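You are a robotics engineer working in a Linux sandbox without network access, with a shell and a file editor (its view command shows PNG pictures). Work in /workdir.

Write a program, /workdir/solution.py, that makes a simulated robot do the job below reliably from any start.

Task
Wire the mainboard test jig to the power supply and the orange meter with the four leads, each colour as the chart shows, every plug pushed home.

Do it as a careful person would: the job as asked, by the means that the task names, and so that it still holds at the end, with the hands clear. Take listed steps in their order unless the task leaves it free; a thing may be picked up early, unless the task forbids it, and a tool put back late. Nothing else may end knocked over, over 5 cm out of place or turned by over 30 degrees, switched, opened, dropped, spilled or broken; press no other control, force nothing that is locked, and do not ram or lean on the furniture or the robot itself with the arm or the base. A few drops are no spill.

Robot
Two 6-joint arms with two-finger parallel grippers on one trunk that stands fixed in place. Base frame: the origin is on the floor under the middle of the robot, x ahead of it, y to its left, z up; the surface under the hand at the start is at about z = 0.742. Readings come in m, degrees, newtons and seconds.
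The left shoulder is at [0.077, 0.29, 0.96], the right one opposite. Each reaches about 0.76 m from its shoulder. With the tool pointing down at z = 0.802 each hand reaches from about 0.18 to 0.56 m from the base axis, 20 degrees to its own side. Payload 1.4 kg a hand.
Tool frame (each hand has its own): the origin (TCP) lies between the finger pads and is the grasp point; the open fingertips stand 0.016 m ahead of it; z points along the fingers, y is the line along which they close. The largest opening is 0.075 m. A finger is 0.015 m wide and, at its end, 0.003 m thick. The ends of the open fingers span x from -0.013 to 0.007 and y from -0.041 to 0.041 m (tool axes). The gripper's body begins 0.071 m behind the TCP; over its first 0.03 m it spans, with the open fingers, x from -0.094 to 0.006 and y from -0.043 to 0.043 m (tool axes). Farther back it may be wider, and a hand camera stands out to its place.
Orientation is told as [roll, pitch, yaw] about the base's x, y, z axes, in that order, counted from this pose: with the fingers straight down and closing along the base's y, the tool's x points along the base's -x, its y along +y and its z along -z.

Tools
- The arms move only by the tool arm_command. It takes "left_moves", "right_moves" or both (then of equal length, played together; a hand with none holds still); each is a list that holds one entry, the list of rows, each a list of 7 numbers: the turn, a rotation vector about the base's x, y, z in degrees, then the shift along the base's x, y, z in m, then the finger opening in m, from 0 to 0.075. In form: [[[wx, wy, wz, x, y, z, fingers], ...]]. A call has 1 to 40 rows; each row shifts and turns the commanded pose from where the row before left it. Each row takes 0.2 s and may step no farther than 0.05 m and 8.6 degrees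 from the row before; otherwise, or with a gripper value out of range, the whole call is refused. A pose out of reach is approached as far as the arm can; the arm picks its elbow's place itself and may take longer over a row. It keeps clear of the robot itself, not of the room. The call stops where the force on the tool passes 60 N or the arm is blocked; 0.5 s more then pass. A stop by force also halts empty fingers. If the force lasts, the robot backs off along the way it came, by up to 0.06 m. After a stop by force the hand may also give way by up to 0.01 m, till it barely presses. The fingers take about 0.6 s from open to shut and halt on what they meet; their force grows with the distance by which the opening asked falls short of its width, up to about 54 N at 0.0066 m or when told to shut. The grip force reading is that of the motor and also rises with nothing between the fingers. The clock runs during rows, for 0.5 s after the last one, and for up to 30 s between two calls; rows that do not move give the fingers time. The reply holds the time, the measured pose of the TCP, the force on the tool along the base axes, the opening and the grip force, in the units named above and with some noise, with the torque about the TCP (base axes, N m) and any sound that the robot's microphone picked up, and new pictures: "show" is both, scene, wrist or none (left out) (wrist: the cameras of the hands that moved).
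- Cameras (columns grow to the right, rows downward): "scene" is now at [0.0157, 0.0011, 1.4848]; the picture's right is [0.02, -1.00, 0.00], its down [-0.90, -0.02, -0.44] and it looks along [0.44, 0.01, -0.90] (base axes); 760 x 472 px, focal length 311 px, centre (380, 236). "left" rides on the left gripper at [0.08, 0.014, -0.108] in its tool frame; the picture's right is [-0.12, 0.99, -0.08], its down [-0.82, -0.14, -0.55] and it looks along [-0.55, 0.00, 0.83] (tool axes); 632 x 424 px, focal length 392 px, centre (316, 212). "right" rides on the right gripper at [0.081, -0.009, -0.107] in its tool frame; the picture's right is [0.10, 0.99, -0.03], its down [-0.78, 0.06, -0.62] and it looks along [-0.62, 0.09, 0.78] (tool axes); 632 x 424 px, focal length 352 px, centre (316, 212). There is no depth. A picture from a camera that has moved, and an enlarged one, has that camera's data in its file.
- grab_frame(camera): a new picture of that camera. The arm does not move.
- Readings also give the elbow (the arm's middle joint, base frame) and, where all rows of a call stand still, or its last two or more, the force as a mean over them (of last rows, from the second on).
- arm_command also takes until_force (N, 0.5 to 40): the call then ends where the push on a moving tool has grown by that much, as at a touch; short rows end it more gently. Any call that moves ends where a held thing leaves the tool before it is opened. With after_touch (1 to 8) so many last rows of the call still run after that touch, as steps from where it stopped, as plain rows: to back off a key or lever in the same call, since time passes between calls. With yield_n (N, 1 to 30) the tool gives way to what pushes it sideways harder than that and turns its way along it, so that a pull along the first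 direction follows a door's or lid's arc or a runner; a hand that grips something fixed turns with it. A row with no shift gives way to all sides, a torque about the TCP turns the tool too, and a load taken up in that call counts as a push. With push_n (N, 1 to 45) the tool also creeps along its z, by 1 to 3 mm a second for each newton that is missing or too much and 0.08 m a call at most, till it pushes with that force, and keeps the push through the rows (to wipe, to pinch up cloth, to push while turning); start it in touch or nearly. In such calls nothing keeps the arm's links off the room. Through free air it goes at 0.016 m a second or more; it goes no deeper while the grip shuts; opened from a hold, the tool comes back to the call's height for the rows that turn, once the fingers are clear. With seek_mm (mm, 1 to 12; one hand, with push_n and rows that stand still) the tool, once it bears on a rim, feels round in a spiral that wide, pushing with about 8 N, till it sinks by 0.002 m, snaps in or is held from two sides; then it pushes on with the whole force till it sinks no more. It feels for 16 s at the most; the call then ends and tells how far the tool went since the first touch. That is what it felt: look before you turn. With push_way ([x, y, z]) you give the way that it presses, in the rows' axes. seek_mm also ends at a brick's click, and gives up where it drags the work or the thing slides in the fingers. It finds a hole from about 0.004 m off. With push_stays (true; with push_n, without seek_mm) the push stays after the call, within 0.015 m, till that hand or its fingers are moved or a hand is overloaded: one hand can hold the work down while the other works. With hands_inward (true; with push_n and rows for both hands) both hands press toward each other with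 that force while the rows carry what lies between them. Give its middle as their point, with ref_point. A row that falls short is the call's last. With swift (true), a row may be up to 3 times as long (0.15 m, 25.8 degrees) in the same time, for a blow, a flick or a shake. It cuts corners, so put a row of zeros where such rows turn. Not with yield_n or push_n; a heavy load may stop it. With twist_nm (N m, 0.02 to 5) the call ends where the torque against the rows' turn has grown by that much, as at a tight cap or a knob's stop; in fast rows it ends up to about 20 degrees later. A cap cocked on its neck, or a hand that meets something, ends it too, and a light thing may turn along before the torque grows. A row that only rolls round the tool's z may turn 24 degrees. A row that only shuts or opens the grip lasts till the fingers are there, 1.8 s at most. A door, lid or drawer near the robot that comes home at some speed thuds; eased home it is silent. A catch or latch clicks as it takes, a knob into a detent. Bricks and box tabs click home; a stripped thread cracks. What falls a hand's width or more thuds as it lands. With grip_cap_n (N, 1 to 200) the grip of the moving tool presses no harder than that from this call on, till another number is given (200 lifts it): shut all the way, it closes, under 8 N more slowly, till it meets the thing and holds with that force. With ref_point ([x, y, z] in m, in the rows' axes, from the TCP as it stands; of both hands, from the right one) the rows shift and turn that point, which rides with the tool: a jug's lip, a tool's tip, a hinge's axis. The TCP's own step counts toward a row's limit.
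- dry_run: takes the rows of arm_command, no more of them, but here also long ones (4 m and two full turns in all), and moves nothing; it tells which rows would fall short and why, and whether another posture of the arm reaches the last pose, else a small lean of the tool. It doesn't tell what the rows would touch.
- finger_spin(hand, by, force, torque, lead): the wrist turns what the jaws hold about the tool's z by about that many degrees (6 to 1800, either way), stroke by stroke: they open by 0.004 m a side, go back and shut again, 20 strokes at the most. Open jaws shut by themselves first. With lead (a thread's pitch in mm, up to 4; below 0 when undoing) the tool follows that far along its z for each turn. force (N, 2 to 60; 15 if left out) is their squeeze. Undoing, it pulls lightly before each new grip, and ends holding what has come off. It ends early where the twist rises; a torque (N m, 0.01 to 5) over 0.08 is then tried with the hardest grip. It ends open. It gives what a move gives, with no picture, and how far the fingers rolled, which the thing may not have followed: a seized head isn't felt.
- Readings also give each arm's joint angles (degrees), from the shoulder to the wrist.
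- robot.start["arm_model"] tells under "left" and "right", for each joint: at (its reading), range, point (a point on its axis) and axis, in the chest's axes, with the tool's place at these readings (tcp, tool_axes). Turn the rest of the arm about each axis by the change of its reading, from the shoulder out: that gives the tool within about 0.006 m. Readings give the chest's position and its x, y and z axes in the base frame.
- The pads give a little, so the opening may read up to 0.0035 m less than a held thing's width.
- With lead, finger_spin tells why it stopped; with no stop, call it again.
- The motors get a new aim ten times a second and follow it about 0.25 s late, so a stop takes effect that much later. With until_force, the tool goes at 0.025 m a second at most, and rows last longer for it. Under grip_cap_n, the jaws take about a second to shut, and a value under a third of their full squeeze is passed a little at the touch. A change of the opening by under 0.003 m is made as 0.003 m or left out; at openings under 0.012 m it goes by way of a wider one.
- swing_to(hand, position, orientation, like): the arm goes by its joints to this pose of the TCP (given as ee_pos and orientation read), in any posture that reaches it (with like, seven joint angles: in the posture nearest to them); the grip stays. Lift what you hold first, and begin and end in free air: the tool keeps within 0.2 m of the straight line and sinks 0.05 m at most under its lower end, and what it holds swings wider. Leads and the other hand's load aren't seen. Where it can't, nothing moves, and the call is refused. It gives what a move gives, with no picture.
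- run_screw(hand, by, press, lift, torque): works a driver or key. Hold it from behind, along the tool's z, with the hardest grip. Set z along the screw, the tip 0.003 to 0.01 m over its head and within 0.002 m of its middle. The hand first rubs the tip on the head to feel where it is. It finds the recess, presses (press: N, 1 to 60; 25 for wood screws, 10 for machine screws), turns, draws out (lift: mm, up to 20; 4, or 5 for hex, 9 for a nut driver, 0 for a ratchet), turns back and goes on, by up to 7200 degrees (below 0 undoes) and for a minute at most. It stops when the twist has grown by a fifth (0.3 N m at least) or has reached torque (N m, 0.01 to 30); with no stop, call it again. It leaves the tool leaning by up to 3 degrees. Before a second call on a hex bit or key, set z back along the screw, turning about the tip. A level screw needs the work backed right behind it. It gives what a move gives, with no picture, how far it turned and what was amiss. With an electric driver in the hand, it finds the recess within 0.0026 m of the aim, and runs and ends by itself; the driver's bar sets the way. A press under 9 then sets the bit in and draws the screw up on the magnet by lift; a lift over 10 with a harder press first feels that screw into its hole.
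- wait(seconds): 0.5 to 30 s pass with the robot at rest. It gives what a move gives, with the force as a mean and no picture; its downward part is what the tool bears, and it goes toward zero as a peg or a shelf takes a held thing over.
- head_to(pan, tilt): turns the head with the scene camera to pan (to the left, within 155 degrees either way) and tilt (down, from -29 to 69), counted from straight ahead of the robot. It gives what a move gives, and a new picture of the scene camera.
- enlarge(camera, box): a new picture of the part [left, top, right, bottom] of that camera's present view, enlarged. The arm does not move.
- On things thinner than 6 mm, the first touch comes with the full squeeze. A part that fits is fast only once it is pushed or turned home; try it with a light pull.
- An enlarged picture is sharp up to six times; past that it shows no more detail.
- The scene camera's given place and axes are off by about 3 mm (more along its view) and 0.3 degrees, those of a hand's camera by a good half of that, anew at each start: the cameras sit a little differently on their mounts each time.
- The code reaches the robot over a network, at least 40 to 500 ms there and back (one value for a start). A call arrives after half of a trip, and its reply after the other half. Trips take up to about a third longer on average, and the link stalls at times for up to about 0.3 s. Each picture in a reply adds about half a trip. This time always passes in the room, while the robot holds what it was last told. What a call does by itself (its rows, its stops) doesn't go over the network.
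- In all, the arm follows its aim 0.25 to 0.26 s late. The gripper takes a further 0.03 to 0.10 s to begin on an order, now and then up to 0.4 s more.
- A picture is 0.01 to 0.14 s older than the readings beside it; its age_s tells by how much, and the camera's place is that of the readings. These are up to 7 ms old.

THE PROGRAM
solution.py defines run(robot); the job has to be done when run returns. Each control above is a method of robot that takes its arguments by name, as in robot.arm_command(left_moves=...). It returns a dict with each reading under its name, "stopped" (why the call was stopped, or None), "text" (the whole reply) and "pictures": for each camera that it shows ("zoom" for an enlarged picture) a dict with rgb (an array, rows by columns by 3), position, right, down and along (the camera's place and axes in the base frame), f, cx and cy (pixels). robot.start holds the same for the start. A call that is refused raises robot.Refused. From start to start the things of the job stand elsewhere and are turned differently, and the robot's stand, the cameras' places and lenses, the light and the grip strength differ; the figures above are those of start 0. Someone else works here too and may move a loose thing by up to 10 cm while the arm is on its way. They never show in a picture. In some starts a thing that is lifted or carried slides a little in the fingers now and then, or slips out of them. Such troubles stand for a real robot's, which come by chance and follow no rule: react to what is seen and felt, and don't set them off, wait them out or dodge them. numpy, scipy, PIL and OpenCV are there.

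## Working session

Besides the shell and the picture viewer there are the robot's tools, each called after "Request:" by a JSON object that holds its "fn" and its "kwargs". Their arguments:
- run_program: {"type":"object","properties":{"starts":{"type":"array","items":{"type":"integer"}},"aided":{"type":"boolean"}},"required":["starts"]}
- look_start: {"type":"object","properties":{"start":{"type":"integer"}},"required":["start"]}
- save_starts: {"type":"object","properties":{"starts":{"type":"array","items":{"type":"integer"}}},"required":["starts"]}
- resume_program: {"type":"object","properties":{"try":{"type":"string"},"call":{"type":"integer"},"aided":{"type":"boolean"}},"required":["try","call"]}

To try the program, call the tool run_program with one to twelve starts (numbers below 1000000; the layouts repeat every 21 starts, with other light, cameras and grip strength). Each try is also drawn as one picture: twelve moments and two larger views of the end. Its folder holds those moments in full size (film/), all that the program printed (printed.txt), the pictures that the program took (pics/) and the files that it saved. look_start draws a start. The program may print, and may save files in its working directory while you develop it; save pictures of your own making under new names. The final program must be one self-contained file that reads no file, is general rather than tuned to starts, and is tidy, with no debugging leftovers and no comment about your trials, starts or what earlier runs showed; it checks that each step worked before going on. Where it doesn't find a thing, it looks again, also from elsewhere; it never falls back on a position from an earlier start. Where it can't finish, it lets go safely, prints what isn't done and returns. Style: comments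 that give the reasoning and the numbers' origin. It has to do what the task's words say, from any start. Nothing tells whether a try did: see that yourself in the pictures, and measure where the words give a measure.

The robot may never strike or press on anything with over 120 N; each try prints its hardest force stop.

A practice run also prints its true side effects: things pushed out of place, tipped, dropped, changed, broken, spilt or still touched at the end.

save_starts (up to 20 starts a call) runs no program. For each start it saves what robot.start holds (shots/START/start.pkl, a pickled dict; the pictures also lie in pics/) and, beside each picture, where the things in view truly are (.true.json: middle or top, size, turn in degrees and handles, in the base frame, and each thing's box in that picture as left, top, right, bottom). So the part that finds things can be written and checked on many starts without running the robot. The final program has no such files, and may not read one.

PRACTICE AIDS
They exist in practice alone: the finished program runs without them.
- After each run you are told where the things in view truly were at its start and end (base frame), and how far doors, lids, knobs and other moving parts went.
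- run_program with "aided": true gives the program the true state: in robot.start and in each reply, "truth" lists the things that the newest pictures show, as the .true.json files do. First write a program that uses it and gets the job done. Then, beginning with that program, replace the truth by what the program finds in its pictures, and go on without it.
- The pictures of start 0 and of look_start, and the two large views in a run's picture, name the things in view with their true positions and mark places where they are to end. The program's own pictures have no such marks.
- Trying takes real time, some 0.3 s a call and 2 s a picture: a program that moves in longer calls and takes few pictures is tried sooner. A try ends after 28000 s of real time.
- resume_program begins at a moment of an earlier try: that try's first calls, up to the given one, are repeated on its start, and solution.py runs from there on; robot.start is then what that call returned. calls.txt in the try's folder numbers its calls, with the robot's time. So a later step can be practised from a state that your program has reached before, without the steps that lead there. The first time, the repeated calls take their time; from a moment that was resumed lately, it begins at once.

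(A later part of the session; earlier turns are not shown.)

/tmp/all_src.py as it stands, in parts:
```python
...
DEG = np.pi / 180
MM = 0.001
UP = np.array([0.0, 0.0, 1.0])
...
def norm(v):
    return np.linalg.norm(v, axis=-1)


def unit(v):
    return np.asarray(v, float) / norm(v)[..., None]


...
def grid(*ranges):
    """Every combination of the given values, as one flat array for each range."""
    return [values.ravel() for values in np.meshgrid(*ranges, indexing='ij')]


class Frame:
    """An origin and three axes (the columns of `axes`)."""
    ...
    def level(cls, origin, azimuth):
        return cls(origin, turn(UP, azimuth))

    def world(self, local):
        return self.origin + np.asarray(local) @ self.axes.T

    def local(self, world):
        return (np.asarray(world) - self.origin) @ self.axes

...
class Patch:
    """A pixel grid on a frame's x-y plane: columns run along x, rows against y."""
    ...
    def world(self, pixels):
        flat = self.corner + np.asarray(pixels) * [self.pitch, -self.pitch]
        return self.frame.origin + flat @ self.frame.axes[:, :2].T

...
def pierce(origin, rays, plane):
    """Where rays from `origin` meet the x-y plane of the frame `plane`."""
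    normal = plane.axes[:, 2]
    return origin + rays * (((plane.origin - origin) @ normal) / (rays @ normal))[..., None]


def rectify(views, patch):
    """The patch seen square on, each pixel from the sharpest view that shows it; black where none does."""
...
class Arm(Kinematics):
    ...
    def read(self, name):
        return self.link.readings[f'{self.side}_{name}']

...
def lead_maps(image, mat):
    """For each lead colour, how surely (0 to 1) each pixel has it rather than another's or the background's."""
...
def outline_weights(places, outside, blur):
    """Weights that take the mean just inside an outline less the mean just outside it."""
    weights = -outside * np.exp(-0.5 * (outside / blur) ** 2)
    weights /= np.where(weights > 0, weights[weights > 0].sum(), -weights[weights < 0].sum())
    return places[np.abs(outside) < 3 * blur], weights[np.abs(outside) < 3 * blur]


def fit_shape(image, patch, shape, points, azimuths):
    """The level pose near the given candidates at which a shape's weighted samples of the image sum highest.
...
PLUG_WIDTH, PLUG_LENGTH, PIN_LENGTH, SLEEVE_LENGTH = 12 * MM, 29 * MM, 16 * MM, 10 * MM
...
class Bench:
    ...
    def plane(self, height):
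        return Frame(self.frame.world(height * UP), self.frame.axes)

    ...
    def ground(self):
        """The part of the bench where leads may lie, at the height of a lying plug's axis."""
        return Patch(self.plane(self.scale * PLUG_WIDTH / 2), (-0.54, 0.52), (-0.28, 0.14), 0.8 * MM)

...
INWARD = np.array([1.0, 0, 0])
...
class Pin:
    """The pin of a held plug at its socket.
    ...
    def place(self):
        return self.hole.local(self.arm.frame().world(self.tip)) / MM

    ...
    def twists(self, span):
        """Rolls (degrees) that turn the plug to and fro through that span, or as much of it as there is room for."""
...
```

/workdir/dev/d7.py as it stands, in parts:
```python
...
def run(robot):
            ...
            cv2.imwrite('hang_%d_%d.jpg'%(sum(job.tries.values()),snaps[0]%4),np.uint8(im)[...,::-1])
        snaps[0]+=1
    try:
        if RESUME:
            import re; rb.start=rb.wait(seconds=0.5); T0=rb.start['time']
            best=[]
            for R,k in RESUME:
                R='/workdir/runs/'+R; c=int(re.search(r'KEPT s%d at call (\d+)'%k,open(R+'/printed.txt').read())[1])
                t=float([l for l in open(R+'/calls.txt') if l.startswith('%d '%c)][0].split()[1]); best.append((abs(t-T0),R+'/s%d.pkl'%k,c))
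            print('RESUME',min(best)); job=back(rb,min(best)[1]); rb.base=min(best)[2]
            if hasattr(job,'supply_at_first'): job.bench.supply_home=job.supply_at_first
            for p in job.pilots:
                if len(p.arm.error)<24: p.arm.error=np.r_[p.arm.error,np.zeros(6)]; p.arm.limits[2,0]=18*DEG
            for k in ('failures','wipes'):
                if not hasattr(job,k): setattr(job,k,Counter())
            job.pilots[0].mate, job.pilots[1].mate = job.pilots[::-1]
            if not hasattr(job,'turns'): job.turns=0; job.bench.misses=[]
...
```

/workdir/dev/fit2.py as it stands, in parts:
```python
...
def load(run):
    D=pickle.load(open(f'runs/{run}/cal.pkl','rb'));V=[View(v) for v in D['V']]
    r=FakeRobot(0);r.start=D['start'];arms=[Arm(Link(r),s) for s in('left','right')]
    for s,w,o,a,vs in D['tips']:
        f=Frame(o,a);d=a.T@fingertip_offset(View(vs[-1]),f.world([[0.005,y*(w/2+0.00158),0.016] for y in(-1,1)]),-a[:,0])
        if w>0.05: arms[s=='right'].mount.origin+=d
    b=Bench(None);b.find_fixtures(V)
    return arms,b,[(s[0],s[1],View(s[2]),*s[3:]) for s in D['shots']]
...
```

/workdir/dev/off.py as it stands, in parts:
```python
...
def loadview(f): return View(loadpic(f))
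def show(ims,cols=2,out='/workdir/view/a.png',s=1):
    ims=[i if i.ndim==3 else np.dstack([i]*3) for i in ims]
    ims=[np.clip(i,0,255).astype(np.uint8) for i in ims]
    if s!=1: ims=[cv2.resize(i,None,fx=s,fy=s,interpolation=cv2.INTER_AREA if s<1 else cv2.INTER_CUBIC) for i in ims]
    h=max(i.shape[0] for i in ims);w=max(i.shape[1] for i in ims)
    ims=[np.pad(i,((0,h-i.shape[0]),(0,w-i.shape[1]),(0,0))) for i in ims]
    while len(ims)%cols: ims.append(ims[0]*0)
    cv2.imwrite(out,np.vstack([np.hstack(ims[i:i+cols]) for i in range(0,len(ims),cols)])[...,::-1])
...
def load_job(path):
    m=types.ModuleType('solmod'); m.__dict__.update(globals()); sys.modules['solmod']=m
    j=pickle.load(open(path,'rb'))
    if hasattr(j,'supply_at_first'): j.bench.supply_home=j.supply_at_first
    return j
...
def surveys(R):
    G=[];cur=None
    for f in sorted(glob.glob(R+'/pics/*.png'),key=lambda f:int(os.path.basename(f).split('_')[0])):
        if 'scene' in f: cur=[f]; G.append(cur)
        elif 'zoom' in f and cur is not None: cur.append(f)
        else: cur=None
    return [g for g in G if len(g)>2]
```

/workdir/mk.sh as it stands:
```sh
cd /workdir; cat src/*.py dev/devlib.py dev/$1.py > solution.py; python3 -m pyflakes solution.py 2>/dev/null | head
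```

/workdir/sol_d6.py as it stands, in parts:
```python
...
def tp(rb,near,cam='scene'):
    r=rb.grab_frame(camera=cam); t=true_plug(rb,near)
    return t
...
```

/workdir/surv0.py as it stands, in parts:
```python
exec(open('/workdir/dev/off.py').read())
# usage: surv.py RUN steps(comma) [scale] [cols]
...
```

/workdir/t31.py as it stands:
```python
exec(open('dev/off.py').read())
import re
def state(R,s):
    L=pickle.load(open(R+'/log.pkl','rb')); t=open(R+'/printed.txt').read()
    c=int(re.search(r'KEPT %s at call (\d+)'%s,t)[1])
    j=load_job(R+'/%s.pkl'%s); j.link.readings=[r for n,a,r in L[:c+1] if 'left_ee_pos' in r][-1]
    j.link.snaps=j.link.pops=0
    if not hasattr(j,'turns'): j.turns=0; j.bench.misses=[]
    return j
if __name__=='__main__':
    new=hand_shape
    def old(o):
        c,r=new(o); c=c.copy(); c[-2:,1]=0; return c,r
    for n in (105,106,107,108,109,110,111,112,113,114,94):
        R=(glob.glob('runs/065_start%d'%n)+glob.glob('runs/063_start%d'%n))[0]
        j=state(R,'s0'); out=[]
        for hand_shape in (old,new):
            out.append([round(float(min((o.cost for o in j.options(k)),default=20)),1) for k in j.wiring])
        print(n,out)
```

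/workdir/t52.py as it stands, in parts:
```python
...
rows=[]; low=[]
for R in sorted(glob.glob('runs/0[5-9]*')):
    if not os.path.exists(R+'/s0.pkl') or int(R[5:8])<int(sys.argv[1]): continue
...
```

```bash
cd /workdir && ls runs/075_start49/film; python3 - <<'E'
exec(open('/workdir/dev/off.py').read())
ims=[]
for s in (47,49,41,44):
    R='runs/075_start%d'%s; G=surveys(R); n=len(glob.glob(R+'/s*.pkl'))
    b=load_job(R+'/s%d.pkl'%(n-1)).bench; P=Patch(b.plane(0.028),(-0.16,0.42),(-0.1,0.14),0.6*MM)
    im=rectify([loadview(f) for f in G[-1]],P); cv2.putText(im,str(s),(10,40),0,1.2,(255,0,255),3); ims.append(im)
show(ims,2,s=1)
E
```

```text
00_0s.png
01_75s.png
02_185s.png
03_302s.png
04_531s.png
05_738s.png
06_942s.png
07_1198s.png
08_1516s.png
09_1772s.png
10_1972s.png
11_2118s.png
```

View /workdir/view/a.png

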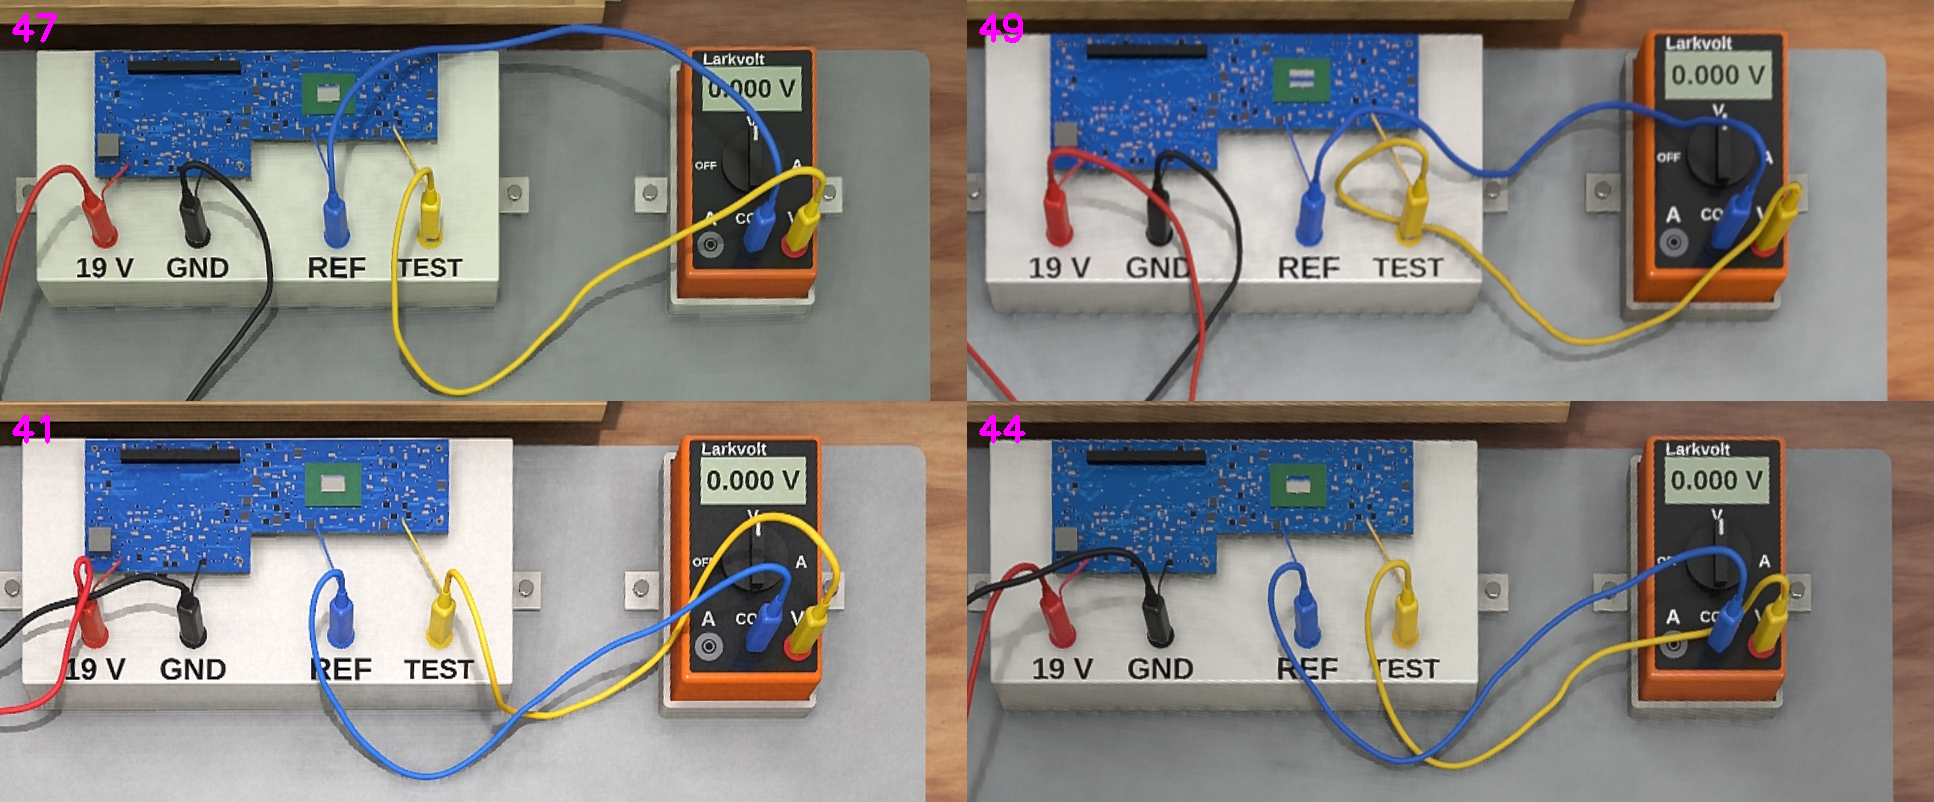

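```bash
cd /workdir && for s in 47 49; do grep "^jig\|^supply\|^meter\|KEPT" runs/075_start$s/printed.txt | cut -c1-100; done; python3 - <<'E'
exec(open('/workdir/dev/off.py').read())
ims=[]
for s in (47,49):
    R='runs/075_start%d'%s; G=surveys(R); n=len(glob.glob(R+'/s*.pkl')); G=G[-n:]
    b=load_job(R+'/s%d.pkl'%(n-1)).bench; P=Patch(b.plane(0.028),(0.02,0.13),(-0.02,0.05),0.25*MM)
    for k in ([2,3,6,n-1] if s==47 else [4,5,7,n-1]):
        im=rectify([loadview(f) for f in G[k]],P); cv2.putText(im,'%d s%d'%(s,k),(10,30),0,0.9,(255,0,255),2); ims.append(im)
show(ims,4,s=1)
E
```

```text
KEPT s0 at call 98 t 0 cpu 25
jig GND black [-0.28 -0.17] ('left', 0.0, array([0.87, 0.  , 0.48]))
KEPT s1 at call 167 t 0 cpu 45
jig TEST yellow [ 0.32 -0.09] ('right', 0.0, array([0.87, 0.  , 0.48]))
KEPT s2 at call 253 t 0 cpu 63
jig REF blue [ 0.39 -0.04] ('right', 0.1, array([-0.64,  0.  ,  0.77]))
KEPT s3 at call 326 t 0 cpu 75
jig 19 V red [ 0.26 -0.13] ('left', 0.5, array([-0.64,  0.  ,  0.77]))
KEPT s4 at call 391 t 0 cpu 85
supply + red [-0.34 -0.16] ('left', 0.0, array([-0.64,  0.  ,  0.77]))
KEPT s5 at call 456 t 0 cpu 92
supply - black [-0.18 -0.16] None
KEPT s6 at call 494 t 0 cpu 98
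supply - black [-0.14 -0.1 ] ('left', 0.0, array([-0.64,  0.  ,  0.77]))
KEPT s7 at call 559 t 0 cpu 103
meter COM blue [ 0.33 -0.07] None
KEPT s8 at call 597 t 0 cpu 110
meter COM blue [ 0.24 -0.21] ('right', 0.0, array([0.87, 0.  , 0.48]))
KEPT s9 at call 669 t 0 cpu 116
meter V yellow [ 0.31 -0.18] ('right', 0.0, array([0.87, 0.  , 0.48]))
KEPT s10 at call 741 t 0 cpu 121
KEPT s0 at call 96 t 0 cpu 26
jig GND black [-0.28 -0.18] None
KEPT s1 at call 134 t 0 cpu 46
jig GND black [-0.33 -0.19] ('left', 0.0, array([0.87, 0.  , 0.48]))
KEPT s2 at call 200 t 0 cpu 65
jig REF blue [-0.03 -0.15] ('right', 0.2, array([-0.64,  0.  ,  0.77]))
KEPT s3 at call 274 t 0 cpu 82
jig 19 V red [-0.29 -0.11] ('left', 0.0, array([0.87, 0.  , 0.48]))
KEPT s4 at call 336 t 0 cpu 95
jig TEST yellow [ 0.29 -0.07] ('right', 0.0, array([0.87, 0.  , 0.48]))
KEPT s5 at call 414 t 0 cpu 104
supply + red [-0.31 -0.17] ('right', 0.0, array([-0.64,  0.  ,  0.77]))
KEPT s6 at call 477 t 0 cpu 110
supply - black [-0.27 -0.16] ('right', 0.0, array([-0.64,  0.  ,  0.77]))
KEPT s7 at call 541 t 0 cpu 115
meter V yellow [ 0.31 -0.21] ('right', 0.0, array([0.87, 0.  , 0.48]))
KEPT s8 at call 617 t 0 cpu 121
meter COM blue [ 0.24 -0.12] ('right', 0.3, array([-0.64,  0.  ,  0.77]))
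meter COM: the pin did not meet the panel where it should, so the plug or the panel has shifted.
KEPT s9 at call 745 t 0 cpu 126
meter COM blue [ 0.37 -0.08] None
KEPT s10 at call 769 t 0 cpu 129
meter COM blue [ 0.39 -0.1 ] ('right', 0.3, array([-0.64,  0.  ,  0.77]))
meter COM: the pin did not meet the panel where it should, so the plug or the panel has shifted.
KEPT s11 at call 1031 t 0 cpu 135
meter COM blue [ 0.37 -0.07] None
KEPT s12 at call 1069 t 0 cpu 141
meter COM blue [ 0.36 -0.18] ('right', 0.0, array([0.87, 0.  , 0.48]))
KEPT s13 at call 1150 t 0 cpu 146
```

View /workdir/view/a.png

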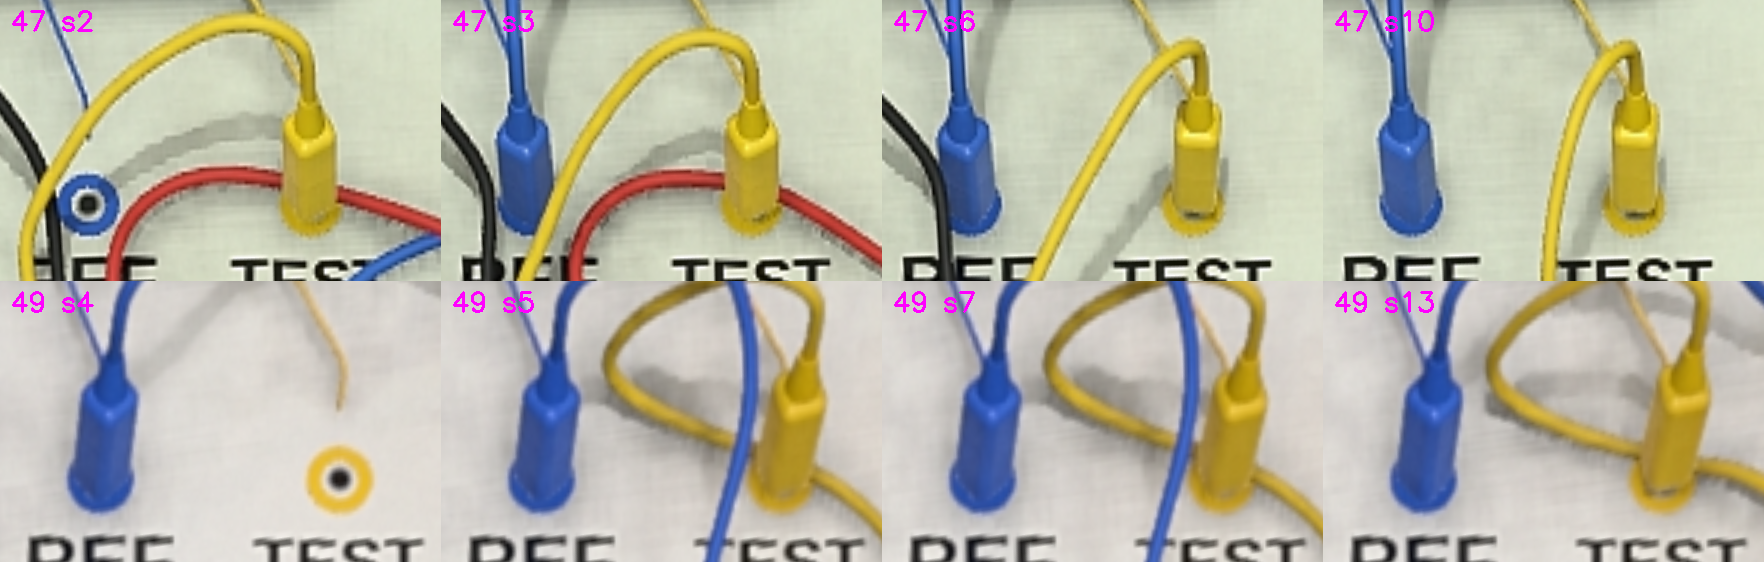

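```bash
cd /workdir && cat src/d_see.py; grep -l "heard pop" runs/*/printed.txt | tr '\n' ' '; grep -n "class Patch" -A32 src/a_geom.py; grep -n "def beyond_polygon" -A10 src/a_geom.py
```

```text
# ---------------------------------------------------------------- finding things in pictures

# Colours of the leads, as multiples of the grey mat's red, green and blue.
LEAD_COLOURS = {'red': (1.3, 0.38, 0.35), 'black': (0.31, 0.3, 0.3),
                'blue': (0.38, 0.68, 1.35), 'yellow': (1.5, 1.25, 0.24)}

Ring = namedtuple('Ring', 'point score colour')


def disc(diameter):
    return cv2.getStructuringElement(cv2.MORPH_ELLIPSE, (int(diameter) | 1,) * 2)


def opened(mask, diameter):
    return cv2.morphologyEx(np.uint8(mask), cv2.MORPH_OPEN, disc(diameter)) > 0


def largest_part(mask):
    labels, count = ndimage.label(mask)
    return labels == 1 + np.argmax(np.bincount(labels.ravel())[1:]) if count else mask


def pixels_of(mask):
    return np.argwhere(mask)[:, ::-1]


def peaks(score, least, spacing):
    """Local maxima of a score image as (column, row), the highest first."""
    score = np.float32(score)
    found = pixels_of((score > least) & (score == cv2.dilate(score, disc(2 * spacing))))
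    return found[np.argsort(-score[found[:, 1], found[:, 0]])]


def colour_name(rgb):
    """The nearest printed colour; black, grey and white are all 'plain'."""
    if np.ptp(rgb) < 0.2 * max(rgb) + 28:       # a colour cast makes up to 25 of it, a true colour over 60
        return 'plain'
    hue = cv2.cvtColor(np.float32([[rgb]]), cv2.COLOR_RGB2HSV)[0, 0, 0]
    hues = {'red': 0, 'yellow': 48, 'green': 135, 'blue': 220}
    return min(hues, key=lambda name: abs(wrapped((hue - hues[name]) * DEG)))


def find_rings(views, patch, radius):
    """Sockets and printed rings: places where the colour depends mostly on the distance from the middle.

    A ring's score is the share of the colour's variance that this distance explains."""
    image = np.float32(rectify(views, patch))
    reach = round(1.2 * radius / patch.pitch)
    distance = np.hypot(*np.mgrid[-reach - 1:reach + 2, -reach - 1:reach + 2])
    circles = np.maximum(1 - np.abs(distance - np.arange(reach + 1)[:, None, None]), 0)
    circles /= circles.sum()

    def power(kernel):
        return (cv2.filter2D(image, -1, kernel) ** 2).sum(-1) / kernel.sum()

    flat = power(circles.sum(0))
    variance = cv2.filter2D((image ** 2).sum(-1), -1, circles.sum(0)) - flat
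    score = (sum(power(circle) for circle in circles) - flat) / (variance + 60)     # 60: the cameras' grain
    rings = []
    for pixel in peaks(score, 0.35, reach)[:80]:
        before, after = sample(score, pixel - np.eye(2)), sample(score, pixel + np.eye(2))
        top = score[pixel[1], pixel[0]]
        middle = pixel + (after - before) / (2 * (2 * top - before - after) + 1e-9)     # the parabola's vertex
        # The coloured collar takes up the outer half of the radius.
        band = middle + 0.76 * radius / patch.pitch * heading(np.arange(16) * np.pi / 8)[:, :2]
        rgb = [np.median(sample(image[..., channel], band)) for channel in range(3)]
        rings.append(Ring(patch.world(middle), top, colour_name(rgb)))
    return rings


def find_row(rings, offsets, colours, rightward):
    """The rings, from left to right, that stand in a row with these offsets and have these colours.

    The row's length may be off by 12 %, twice what the sizes of things vary by."""
    points, rows = np.array([ring.point for ring in rings]), []
    for first, last in itertools.permutations(points, 2):
        if (last - first) @ rightward > 0 and abs(norm(last - first) / np.ptp(offsets) - 1) < 0.12:
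            expected = first + np.outer((offsets - offsets[0]) / np.ptp(offsets), last - first)
            misses = norm(expected[:, None] - points)
            row = [rings[i] for i in misses.argmin(1)]
            if misses.min(1).max() < 3 * MM and sorted(ring.colour for ring in row) == sorted(colours):
                rows.append(row)
    return max(rows, key=lambda row: sum(ring.score for ring in row), default=None)


def misfit(image, colour, darkest, brightest):
    """Each pixel's distance from a colour that may be lit more or less brightly."""
    colour = np.float32(colour)
    shade = np.clip((image * colour).sum(-1) / ((colour ** 2).sum(-1) + 1e-6), darkest, brightest)
    return norm(image - shade[..., None] * colour)


def lead_maps(image, mat):
    """For each lead colour, how surely (0 to 1) each pixel has it rather than another's or the background's."""
    # A median over 60 px, four plugs' widths, leaves out the leads. The ranges of brightness allow for shadows.
    small = cv2.medianBlur(cv2.resize(image, None, fx=0.25, fy=0.25, interpolation=cv2.INTER_AREA), 15)
    background = np.float32(cv2.resize(small, image.shape[1::-1]) / mat)
    image = np.float32(cv2.GaussianBlur(image, (0, 0), 0.6) / mat)
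    misfits = {name: misfit(image, colour, 0.5, 1.3) for name, colour in LEAD_COLOURS.items()}
    stripes = np.median(image, axis=1, keepdims=True)       # such as the strip of wood along the bench's edge
    misfits['background'] = np.min([misfit(image, background, 0.7, 1.1), misfit(image, stripes, 0.8, 1.2),
                                    misfit(image, (1, 1, 1), 0.75, 2)], axis=0)
    maps = {}
    for name in LEAD_COLOURS:
        others = np.min([value for other, value in misfits.items() if other != name], axis=0)
        # 0.04 stands for the cameras' grain.
        maps[name] = np.clip(0.5 + (others - misfits[name] - 0.04) / (others + misfits[name] + 0.04), 0, 1)
    return maps


def beyond_polygon(places, corners):
    """About how far each place lies outside a convex polygon; negative inside."""
    normals = unit((np.roll(corners, 1, axis=0) - corners)[:, ::-1] * [1, -1])
    normals *= np.where((normals * (corners - corners.mean(0))).sum(1) < 0, -1, 1)[:, None]
    return (places @ normals.T - (corners * normals).sum(1)).max(1)


def outline_weights(places, outside, blur):
    """Weights that take the mean just inside an outline less the mean just outside it."""
    weights = -outside * np.exp(-0.5 * (outside / blur) ** 2)
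    weights /= np.where(weights > 0, weights[weights > 0].sum(), -weights[weights < 0].sum())
    return places[np.abs(outside) < 3 * blur], weights[np.abs(outside) < 3 * blur]


def fit_shape(image, patch, shape, points, azimuths):
    """The level pose near the given candidates at which a shape's weighted samples of the image sum highest.

    `shape` gives sample places and weights for an azimuth. Returns the score, the place and the azimuth."""
    def score(point, azimuth):
        places, weights = shape(azimuth)
        return sample(image, patch.pixel(point[..., None, :] + places @ turn(UP, azimuth)[:, :2].T)) @ weights

    scores = np.array([score(points, azimuth) for azimuth in azimuths])
    a, p = np.unravel_index(scores.argmax(), scores.shape)

    def pose(x):
        return points[p] + [x[0] * MM, x[1] * MM, 0], azimuths[a] + x[2] * 2 * DEG

    best = minimize(lambda x: -score(*pose(x)), np.zeros(3), method='Nelder-Mead',
                    options={'initial_simplex': np.eye(4, 3), 'xatol': 0.05})
    return -best.fun, *pose(best.x)


def trace(toll, start, end=None):
    """The pixels of the cheapest way through an image of tolls, on which a cable costs 1 and all else more.

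    Without an end, the way leads to where it has gained the most by following the cable."""
    index = np.arange(toll.size).reshape(toll.shape)
    steps = [(index[:, :-1], index[:, 1:], 1), (index[:-1], index[1:], 1),
             (index[:-1, :-1], index[1:, 1:], 2 ** 0.5), (index[:-1, 1:], index[1:, :-1], 2 ** 0.5)]
    here, there, length = np.hstack([np.reshape(np.broadcast_arrays(*step), (3, -1)) for step in steps])
    here, there = here.astype(int), there.astype(int)
    graph = sparse.csr_matrix((length * (toll.flat[here] + toll.flat[there]) / 2, (here, there)), (toll.size,) * 2)

    def node(pixel):
        return np.ravel_multi_index(np.int32(pixel[::-1] + 0.5), toll.shape, mode='clip')

    costs, previous = dijkstra(graph, directed=False, indices=node(start), return_predecessors=True)
    if end is None:
        gains = 4 * norm(pixels_of(toll > 0) - start) - costs
        way = [np.where(toll.ravel() < 2, gains, -np.inf).argmax()]
    else:
        way = [node(end)]
    while previous[way[-1]] >= 0:
        way.append(previous[way[-1]])
    return np.transpose(np.unravel_index(way[::-1], toll.shape))[:, ::-1]


runs/063_start92/printed.txt 113:class Patch:
114-    """A pixel grid on a frame's x-y plane: columns run along x, rows against y."""
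115-
116-    def __init__(self, frame, x_range, y_range, pitch):
117-        self.frame, self.pitch = frame, pitch
118-        self.corner = np.array([x_range[0], y_range[1]])
119-        self.shape = (int(np.ptp(y_range) / pitch) + 1, int(np.ptp(x_range) / pitch) + 1)
120-
121-    def world(self, pixels):
122-        flat = self.corner + np.asarray(pixels) * [self.pitch, -self.pitch]
123-        return self.frame.origin + flat @ self.frame.axes[:, :2].T
124-
125-    def pixel(self, points):
126-        return (self.frame.local(points)[..., :2] - self.corner) / [self.pitch, -self.pitch]
127-
128-    def points(self):
129-        return self.world(np.stack(np.meshgrid(np.arange(self.shape[1]), np.arange(self.shape[0])), -1))
130-
131-
132-def sample(image, pixels, outside=0.0):
133-    """Values of a one-channel image at (column, row) places."""
134-    return ndimage.map_coordinates(image, [pixels[..., 1], pixels[..., 0]], order=1, cval=outside)
135-
136-
137-class View:
138-    """A picture and the pinhole camera that took it."""
139-
140-    def __init__(self, picture):
141-        self.rgb, self.focal = np.asarray(picture['rgb'], np.uint8), picture['f']
142-        # The camera data count from a pixel's corner, arrays from its middle.
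143-        self.centre = np.array([picture['cx'], picture['cy']]) - 0.5
144-        self.frame = Frame(picture['position'], np.transpose([picture[k] for k in ('right', 'down', 'along')]))
145-
```

```bash
cd /workdir && cat > t53.py <<'E'
s=open('t31.py').read(); exec(s[:s.index("if __name__")])
def proud(self, name, likeness):
    patch, panel = self.ground(), self.sockets[name].panel
    tops = panel.world(np.outer(self.scale * PLUG_LENGTH + np.arange(-3, 10) * MM, UP))
    near = pierce(self.eye, tops - self.eye, patch.frame)
    size = self.scale * norm(near[0] - self.eye) / norm(tops[0] - self.eye)
    places = np.transpose(grid(*[np.arange(-12, 12.1, 0.8)] * 2))
    def shape(azimuth):
        ray = Frame.level(self.eye, azimuth).local(near[0])
        depths = np.arange(-14, 20, 1.0)[:, None]
        cuts = places - depths[..., None] * ray[:2] / ray[2]
        outside = np.where(depths < 0, norm(cuts) - 4 - 0.15 * depths, norm(np.maximum(np.abs(cuts) - 3.5, 0)) - 2.5)
        return outline_weights(size * MM * places, outside.min(0) * MM, 0.8 * MM)
    score, top, az = fit_shape(likeness, patch, shape, near, np.arange(0, 90, 15) * DEG)
    step = near[1] - near[0]
    return score, (top - near[3]) @ step / (step @ step), np.cross(top - near[3], unit(step))[2] / MM, az / DEG
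if __name__=='__main__':
  out=[]
  for R in sorted(glob.glob('runs/0[5-9]*'))[int(sys.argv[2])::2]:
    if not os.path.exists(R+'/s0.pkl') or int(R[5:8])<int(sys.argv[1]): continue
    G=surveys(R); n=len(glob.glob(R+'/s*.pkl'))
    try: b=load_job(R+'/s%d.pkl'%(n-1)).bench
    except Exception: continue
    V=[loadview(f) for f in G[-1]]; M=lead_maps(rectify(V,b.ground()),b.mat)
    for name in sorted(b.wired):
        if 'supply' in name: continue
        r=proud(b,name,M[b.wired[name]])
        P=Patch(b.sockets[name].panel,(-0.03,0.04),(-0.02,0.05),0.35*MM)
        out.append((R[5:],name,*r,rectify(V,P)))
  pickle.dump(out,open('view/proud%s.pkl'%sys.argv[2],'wb'))
E
(python3 t53.py 56 0 & python3 t53.py 56 1; wait); cat > t54.py <<'E'
exec(open('/workdir/dev/off.py').read())
O=pickle.load(open('view/proud0.pkl','rb'))+pickle.load(open('view/proud1.pkl','rb')); print(len(O))
for n in sorted({o[1] for o in O}):
    a=np.array([o[2:5] for o in O if o[1]==n]); print(n,len(a),'score',np.percentile(a[:,0],[0,10,50]).round(2),'lift',np.percentile(a[:,1],[0,5,25,50,75,95,100]).round(1),'side',np.percentile(a[:,2],[0,5,50,95,100]).round(1))
O.sort(key=lambda o:-o[3]); ims=[]
for o in O[:31]+O[-5:]:
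    im=o[6].copy(); cv2.putText(im,'%s %.1f %.2f'%(o[0].replace('_start','/'),o[3],o[2]),(2,195),0,0.55,(255,0,255),2); ims.append(im)
show(ims,9,s=1)
E
python3 t54.py
```

```text
349
jig 19 V 59 score [0.39 0.51 0.64] lift [-25.4  -5.1  -4.3  -3.7  -2.9  -1.8   9.6] side [-0.8 -0.4  0.1  0.4  0.8]
jig GND 59 score [0.29 0.55 0.65] lift [-6.7 -5.2 -4.3 -3.7 -3.1 -2.1 -0.8] side [-2.6 -0.3 -0.1  0.3  0.5]
jig REF 59 score [0.52 0.59 0.65] lift [-5.  -4.6 -4.2 -3.6 -3.1 -2.   4.7] side [-0.3 -0.2 -0.   0.2  0.6]
jig TEST 59 score [0.28 0.5  0.61] lift [-5.4 -4.7 -4.1 -3.5 -2.6 -1.   6.4] side [-3.3 -0.4 -0.1  0.2  1.1]
meter COM 57 score [0.14 0.5  0.68] lift [-6.4 -4.4 -1.8 -1.2 -0.4  0.6  2.8] side [-3.2 -0.3  0.3  0.9  1.7]
meter V 56 score [0.45 0.56 0.64] lift [-5.6 -4.8 -3.8 -3.  -2.3 -0.8  1.4] side [-1.5 -0.2  0.4  1.   1.2]
```

View /workdir/view/a.png

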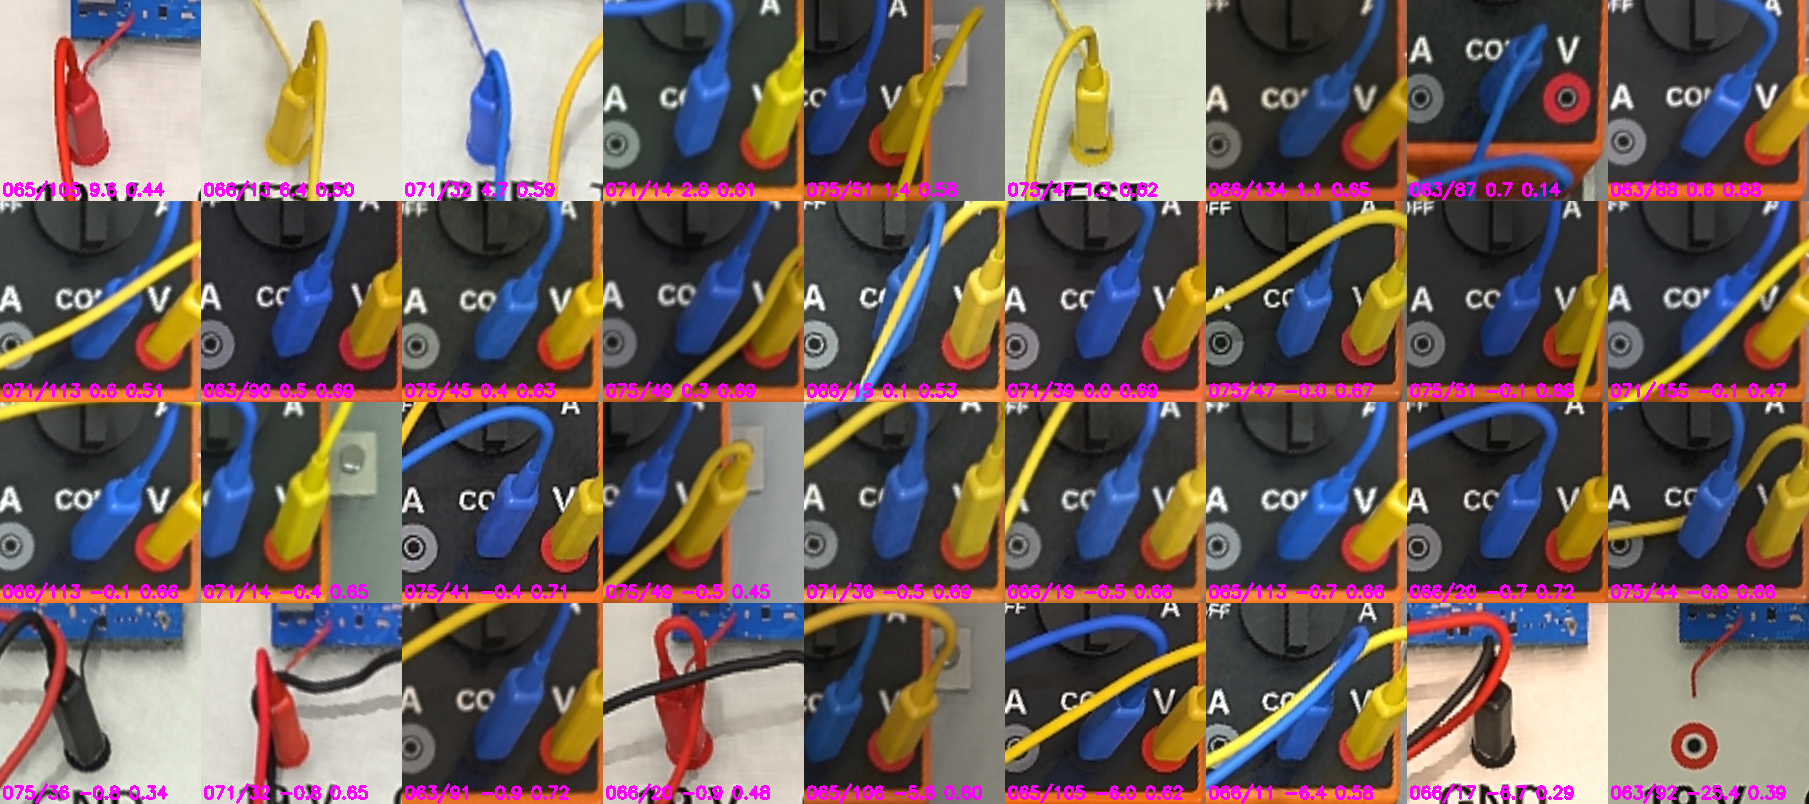

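```bash
cd /workdir && cat dev/devlib.py; grep -rl "truly" runs --include=*.txt | head -3; python3 - <<'E'
import json,glob
f=glob.glob('/workdir/shots/*/pics/*scene.true.json')[0]; d=json.load(open(f)); print(json.dumps(d)[:900])
E
```

```text
import pickle,time,sys,types
np.set_printoptions(precision=4,suppress=True,linewidth=250,legacy='1.25')
class Rec:
    def __init__(s,robot): s.r=robot; s.log=[('start',{},s.strip(robot.start))]; s.Refused=robot.Refused; s.start=robot.start; s.last=robot.start; s.base=0
    def strip(s,r):
        r=dict(r); r['pictures']={c:{k:v for k,v in p.items() if k!='rgb'} for c,p in r.get('pictures',{}).items()}; return r
    def __getattr__(s,n):
        if n.startswith('__'): raise AttributeError(n)
        def f(**k):
            r=getattr(s.r,n)(**k); s.log.append((n,k,s.strip(r))); s.last=r
            if r.get('heard') or r.get('stopped'): print('  [%d] heard'%(len(s.log)-1+s.base),r.get('heard'),'stopped',r.get('stopped'))
            if 'out of reach' in r.get('text',''): print([l for l in r['text'].split(chr(10)) if 'reach' in l])
            return r
        return f
    def save(s): pickle.dump(s.log,open('log.pkl','wb'))
def _mod():
    m=types.ModuleType('solmod'); m.__dict__.update(globals()); m.__name__='solmod'; sys.modules['solmod']=m
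    for v in list(globals().values()):
        if isinstance(v,type) and v.__module__==__name__: v.__module__='solmod'
    Link.__getstate__=lambda s:{'x':0}
def keep(rb,name,state):
    _mod(); pickle.dump(state,open(name+'.pkl','wb')); print('KEPT',name,'at call',len(rb.log)-1+rb.base,'t',round(rb.last.get('time',0)),'cpu',round(time.process_time()))
def back(rb,path):
    _mod(); st=pickle.load(open(path,'rb')); st.link.robot=rb; st.link.readings=rb.start; st.link.snaps=0; st.link.pops=0; return st
def true_plug(rb,near,cam='scene'):
    T=[t for t in rb.last.get('truth',[]) if 'plug' in t['name']]
    return min(T,key=lambda t:norm(t['centre']-near)) if T else None
def plug_of(b,col,i): return sorted([p for p in b.plugs if p.colour==col],key=lambda p:b.frame.local(p.middle)[0])[i]
def tp(rb,near,cam='scene'):
    r=rb.grab_frame(camera=cam); t=true_plug(rb,near)
    return t
{"time_s": 0.0, "things": [{"name": "red patch lead", "centre": [0.358, -0.001, 0.744], "corners": [[0.413, -0.198, 0.745], [0.413, -0.198, 0.745], [0.306, 0.195, 0.745], [0.306, 0.195, 0.745]], "top_z": 0.749, "box": [289, 227, 429, 280]}, {"name": "red banana plug", "centre": [0.31, 0.224, 0.745], "size": [0.011, 0.011, 0.043], "yaw": -7.0, "tilt": 90, "foot_top_z": [0.739, 0.75], "box": [268, 277, 289, 282]}, {"name": "red banana plug", "centre": [0.417, -0.227, 0.745], "size": [0.011, 0.011, 0.043], "yaw": 9.0, "tilt": 90, "foot_top_z": [0.739, 0.75], "box": [429, 222, 446, 229]}, {"name": "yellow patch lead", "centre": [0.37, -0.036, 0.744], "corners": [[0.342, -0.235, 0.745], [0.403, 0.16, 0.745], [0.403, 0.16, 0.745], [0.342, -0.235, 0.745]], "top_z": 0.746, "box": [302, 238, 448, 254]}, {"name": "yellow banana plug", "centre": [0.421, 0.184, 0.745], "size": [0.011, 0.011, 0.043],
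```

```bash
cd /workdir && cat > dev/d8.py <<'E'
_press=Pin.press
def truth(self,tag):
    rb=self.arm.link.robot; t=tp(rb,self.hole.origin,self.arm.side)
    print('       TRUE',tag,t and (t['name'][:6],t['centre'],t['foot_top_z'],t['tilt'],t['yaw']))
def press(self,place,force=np.zeros(3),rolls=(0,)):
    p=_press(self,place,force,rolls)
    if p[0]-self.surface>6: truth(self,'')
    return p
Pin.press=press
_let=Pin.let_go
def let_go(self):
    print('  EXTRA')
    for f in (6,10,14,18,1.5): self.press(self.place(),f*INWARD,self.twists(14))
    _let(self); truth(self,'after')
Pin.let_go=let_go
E
cat dev/d7.py >> dev/d8.py; bash mk.sh d8
```

```text
(no output)
```

Request:
{"fn": "resume_program", "kwargs": {"try": "075_start36", "call": 764, "aided": true}}

```text
start 36: the program ran to its end; ended at 1391 s after 154 calls; force stops 0; side effects: rig yellow lead a on the floor; picture: runs/079_start36/film.png
truly, at the start (base frame, m): red patch lead middle [0.439, 0.239, 0.744]; red banana plug middle [0.383, 0.47, 0.747], turned 15.0 degrees; red banana plug middle [0.494, 0.008, 0.747], turned 14.0 degrees; yellow patch lead middle [0.377, 0.186, 0.744]; yellow banana plug middle [0.325, 0.406, 0.747], turned 32.0 degrees; yellow banana plug middle [0.466, -0.011, 0.747], turned 55.0 degrees; black patch lead middle [0.401, 0.3, 0.744]; black banana plug middle [0.319, 0.503, 0.747], turned 45.0 degrees; black banana plug middle [0.438, 0.069, 0.747], turned 11.0 degrees; blue patch lead middle [0.371, 0.061, 0.745]; blue banana plug middle [0.323, 0.267, 0.747], turned 48.0 degrees; blue banana plug middle [0.394, -0.153, 0.747], turned 46.0 degrees; small power supply middle [0.509, 0.527, 0.805], turned -96.0 degrees
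truly, at the end (base frame, m): red patch lead middle [0.443, 0.37, 0.777]; red banana plug middle [0.52, 0.347, 0.778], turned 101.0 degrees; red banana plug middle [0.432, 0.499, 0.774], turned 82.0 degrees; black patch lead middle [0.425, 0.42, 0.779]; black banana plug middle [0.533, 0.29, 0.778], turned 150.0 degrees; black banana plug middle [0.439, 0.57, 0.775], turned -96.0 degrees; blue patch lead middle [0.611, 0.047, 0.816]; blue banana plug middle [0.599, -0.038, 0.782], turned 68.0 degrees; blue banana plug middle [0.553, 0.204, 0.778], turned -36.0 degrees
```

```bash
cd /workdir && grep -A70 "rolls" runs/079_start36/printed.txt | cut -c1-150; python3 - <<'E'
import pickle
L=pickle.load(open('/workdir/runs/079_start36/log.pkl','rb'))
for n,a,r in L[::-1]:
    if n=='head_to':
        for t in r['truth']:
            if 'plug' in t['name']: print(t)
        break
E
```

```text
    rolls -8.0 6.0
    press [ 8.4 -0.9 -1.9] 5 0 [11.8 -0.3 -2. ] [-6.  1. -4.]
       TRUE  ('blue b', [0.599, -0.038, 0.787], [0.764, 0.81], 1, 68.0)
    press [11.8 -0.9 -1.9] 5.6 0 [14.2  0.1 -2.2] [-10.   0.  -2.]
       TRUE  ('blue b', [0.599, -0.038, 0.785], [0.762, 0.808], 0, 68.0)
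    press [14.2 -0.9 -1.9] 5.8 0 [16.   0.2 -2.4] [-10.  -0.  -2.]
       TRUE  ('blue b', [0.599, -0.038, 0.783], [0.761, 0.806], 1, 68.0)
  [880] heard snap stopped None
    press [16.  -0.9 -1.9] 6.2 0 [18.3  0.3 -2.4] [-12.  -1.  -4.]
       TRUE  ('blue b', [0.599, -0.038, 0.782], [0.759, 0.804], 0, 68.0)
    press [15.7  0.3 -0.9] 1.5 0 [15.1  0.5 -0.7] [-5. -1. -2.]
       TRUE  ('blue b', [0.599, -0.038, 0.782], [0.759, 0.804], 0, 68.0)
  EXTRA
    press [15.1  0.5 -0.7] 6 0 [18.   0.3 -2.2] [-12.   0.  -4.]
       TRUE  ('blue b', [0.599, -0.038, 0.782], [0.759, 0.804], 0, 68.0)
    press [18.   0.3 -2.2] 10 0 [21.8  0.8 -3.9] [-18.  -1.  -7.]
       TRUE  ('blue b', [0.599, -0.038, 0.782], [0.759, 0.804], 1, 68.0)
    press [21.8  0.8 -3.9] 14 0 [25.   1.1 -4.9] [-21.  -1.  -8.]
       TRUE  ('blue b', [0.599, -0.038, 0.782], [0.759, 0.804], 0, 68.0)
    press [25.   1.1 -4.9] 18 0 [34.   1.8 -9. ] [-25.  -2.  -5.]
       TRUE  ('blue b', [0.599, -0.038, 0.782], [0.759, 0.804], 0, 68.0)
    press [34.   1.8 -9. ] 1.5 0 [18.7  1.1  2.1] [-16.  -0. -16.]
       TRUE  ('blue b', [0.599, -0.038, 0.782], [0.759, 0.805], 1, 68.0)
       TRUE after ('blue b', [0.599, -0.038, 0.782], [0.759, 0.804], 1, 68.0)
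Looking again: the yellow lead was not found.
Looking again: the yellow lead was not found.
KEPT s17 at call 918 t 0 cpu 24
Not done: jig TEST has no plug; meter V has no plug.
                                                                                                                                                      
{'name': 'red banana plug', 'centre': [0.52, 0.347, 0.778], 'size': [0.012, 0.012, 0.045], 'yaw': 101.0, 'tilt': 1, 'foot_top_z': [0.756, 0.801]}
{'name': 'red banana plug', 'centre': [0.432, 0.499, 0.774], 'size': [0.012, 0.012, 0.045], 'yaw': 82.0, 'tilt': 91, 'foot_top_z': [0.766, 0.783]}
{'name': 'black banana plug', 'centre': [0.533, 0.29, 0.778], 'size': [0.012, 0.012, 0.045], 'yaw': 150.0, 'tilt': 1, 'foot_top_z': [0.755, 0.801]}
{'name': 'black banana plug', 'centre': [0.439, 0.57, 0.775], 'size': [0.012, 0.012, 0.045], 'yaw': -96.0, 'tilt': 90, 'foot_top_z': [0.768, 0.781]}
{'name': 'blue banana plug', 'centre': [0.599, -0.038, 0.782], 'size': [0.012, 0.012, 0.045], 'yaw': 68.0, 'tilt': 1, 'foot_top_z': [0.759, 0.804]}
{'name': 'blue banana plug', 'centre': [0.553, 0.204, 0.778], 'size': [0.012, 0.012, 0.045], 'yaw': -36.0, 'tilt': 0, 'foot_top_z': [0.755, 0.801]}
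```

```bash
cd /workdir && cat > t55.py <<'E'
s=open('t53.py').read(); exec(s[:s.index("if __name__=='__main__':\n  out")])
for R in sys.argv[1:]:
    G=surveys(R); ks=sorted(int(os.path.basename(f)[1:-4]) for f in glob.glob(R+'/s*.pkl')); G=G[-len(ks):]
    rows={}
    for k,g in zip(ks,G):
        b=load_job(R+'/s%d.pkl'%k).bench
        if not b.wired: continue
        M=lead_maps(rectify([loadview(f) for f in g],b.ground()),b.mat)
        for name in b.wired:
            if 'supply' not in name: rows.setdefault(name,[]).append('%.1f'%(proud(b,name,M[b.wired[name]])[1]+3.6))
    print(R,round(b.scale,3))
    for n in rows: print('  ',n,' '.join(rows[n]))
E
(python3 t55.py runs/078_start36 runs/079_start36 runs/075_start4{1,4,3} > view/o1 & python3 t55.py runs/075_start4{7,9,5} runs/071_start14 > view/o2; wait); cat view/o1 view/o2
```

```text
runs/078_start36 1.004
   jig REF -0.5 -0.9
   jig GND -0.2 3.7
   jig 19 V -0.3 -0.5
   meter COM 2.5
runs/079_start36 1.004
   jig REF -0.6 -0.6
   jig GND -0.4 3.7
   jig 19 V -0.2 -0.7
   meter COM 2.0
runs/075_start41 1.004
   jig REF -1.0 -1.0 -1.0 -1.0 -1.0 -1.0 -1.0 -1.0 -1.0 -1.0 -1.0 -1.0
   jig GND -1.0 -0.8 -0.8 -0.9 -1.0 0.1 -0.5 -0.2 -0.1 -0.1 -0.1
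   jig 19 V -1.0 -0.9 -1.0 2.7 -0.8 -0.8 1.0 -0.2 0.8 0.7
   jig TEST 0.2 0.2 -0.8 0.1 0.2 -0.0 -1.1 -1.0
   meter V -2.1 -0.9
   meter COM 3.2
runs/075_start44 0.998
   jig TEST -0.3 -0.1 1.0 1.0 0.7 0.9 0.7 0.9 1.1 0.9
   jig GND -0.1 -1.2 -0.2 -0.2 0.8 0.8 0.1 -0.2 -0.2
   jig REF 0.1 0.1 0.2 0.1 0.2 0.2 0.2 0.2
   jig 19 V -1.0 -0.3 -1.0 -4.6 -0.3 -0.4 -0.3
   meter V -0.1 0.2
   meter COM 2.8
runs/075_start43 0.96
   jig 19 V -0.1 -0.1 -0.1 -0.1 -0.1 0.2 0.2 0.2 0.2 0.2
   jig GND -0.8 -0.7 -0.2 -0.0 0.1 0.0 0.6 0.6 0.6
   jig TEST -0.6 -1.5 -0.5 -0.4 -0.5 -0.5 0.3 0.4
   jig REF -1.2 -1.3 -1.2 -1.3 -0.3 -0.3
   meter COM 3.2 1.2
   meter V -1.1
runs/075_start47 0.946
   jig GND 0.3 1.1 1.4 1.4 1.1 0.9 1.0 1.0 1.0 1.0
   jig TEST 1.4 1.0 4.9 4.9 4.9 4.9 5.0 4.9 4.9
   jig REF -0.7 -0.7 -0.7 -0.7 -0.6 0.3 0.3 0.3
   jig 19 V 1.0 1.4 1.3 1.5 1.4 1.5 1.4
   meter COM 2.9 3.6
   meter V 2.7
runs/075_start49 1.017
   jig GND -0.5 -0.4 -0.5 -0.6 -0.3 -0.6 -0.4 -0.4 -0.4 -0.3 -0.4 -0.4
   jig REF -1.6 -0.9 -0.7 -0.7 -0.7 -0.7 -0.7 -0.7 -0.7 -0.7 -0.5
   jig 19 V -0.3 -0.3 -0.4 -0.3 -0.3 -0.3 -0.4 -0.3 -0.3 -0.3
   jig TEST -0.2 -0.2 -0.2 0.6 1.5 -0.8 2.3 2.6 2.3
   meter V 0.6 0.6 -0.6 1.5 1.7 3.1
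   meter COM 3.9
runs/075_start45 0.958
   jig GND -1.6 -0.0 -0.9 -1.3 -1.2 -0.8 -0.9 -0.9 -1.0
   jig 19 V -0.8 -0.7 -0.6 -0.3 -0.3 -0.3 -0.3 -0.2
   jig TEST 0.2 1.1 0.9 1.1 1.2 1.2 1.1
   jig REF 0.1 0.1 0.2 0.3 1.1 1.1
   meter COM 3.1 4.0
   meter V -0.3
runs/071_start14 0.987
   jig TEST -0.7 -0.5 -0.6 -0.0 -0.3 0.1 0.1 0.1 -0.0 0.0 1.5 1.7 2.1 2.6
   jig REF -0.5 -0.6 0.4 0.3 0.2 0.2 0.2 0.2 0.2 0.3 0.2 0.2 0.0
   jig GND -0.5 -0.5 -0.5 -0.5 -0.3 -0.3 -0.3 -0.3 -0.3 -0.3 -0.3 -0.2
   jig 19 V 1.3 0.6 0.5 0.4 0.2 0.2 0.2 0.1 0.2
   meter COM 5.5 5.5 6.4
   meter V 3.2
```

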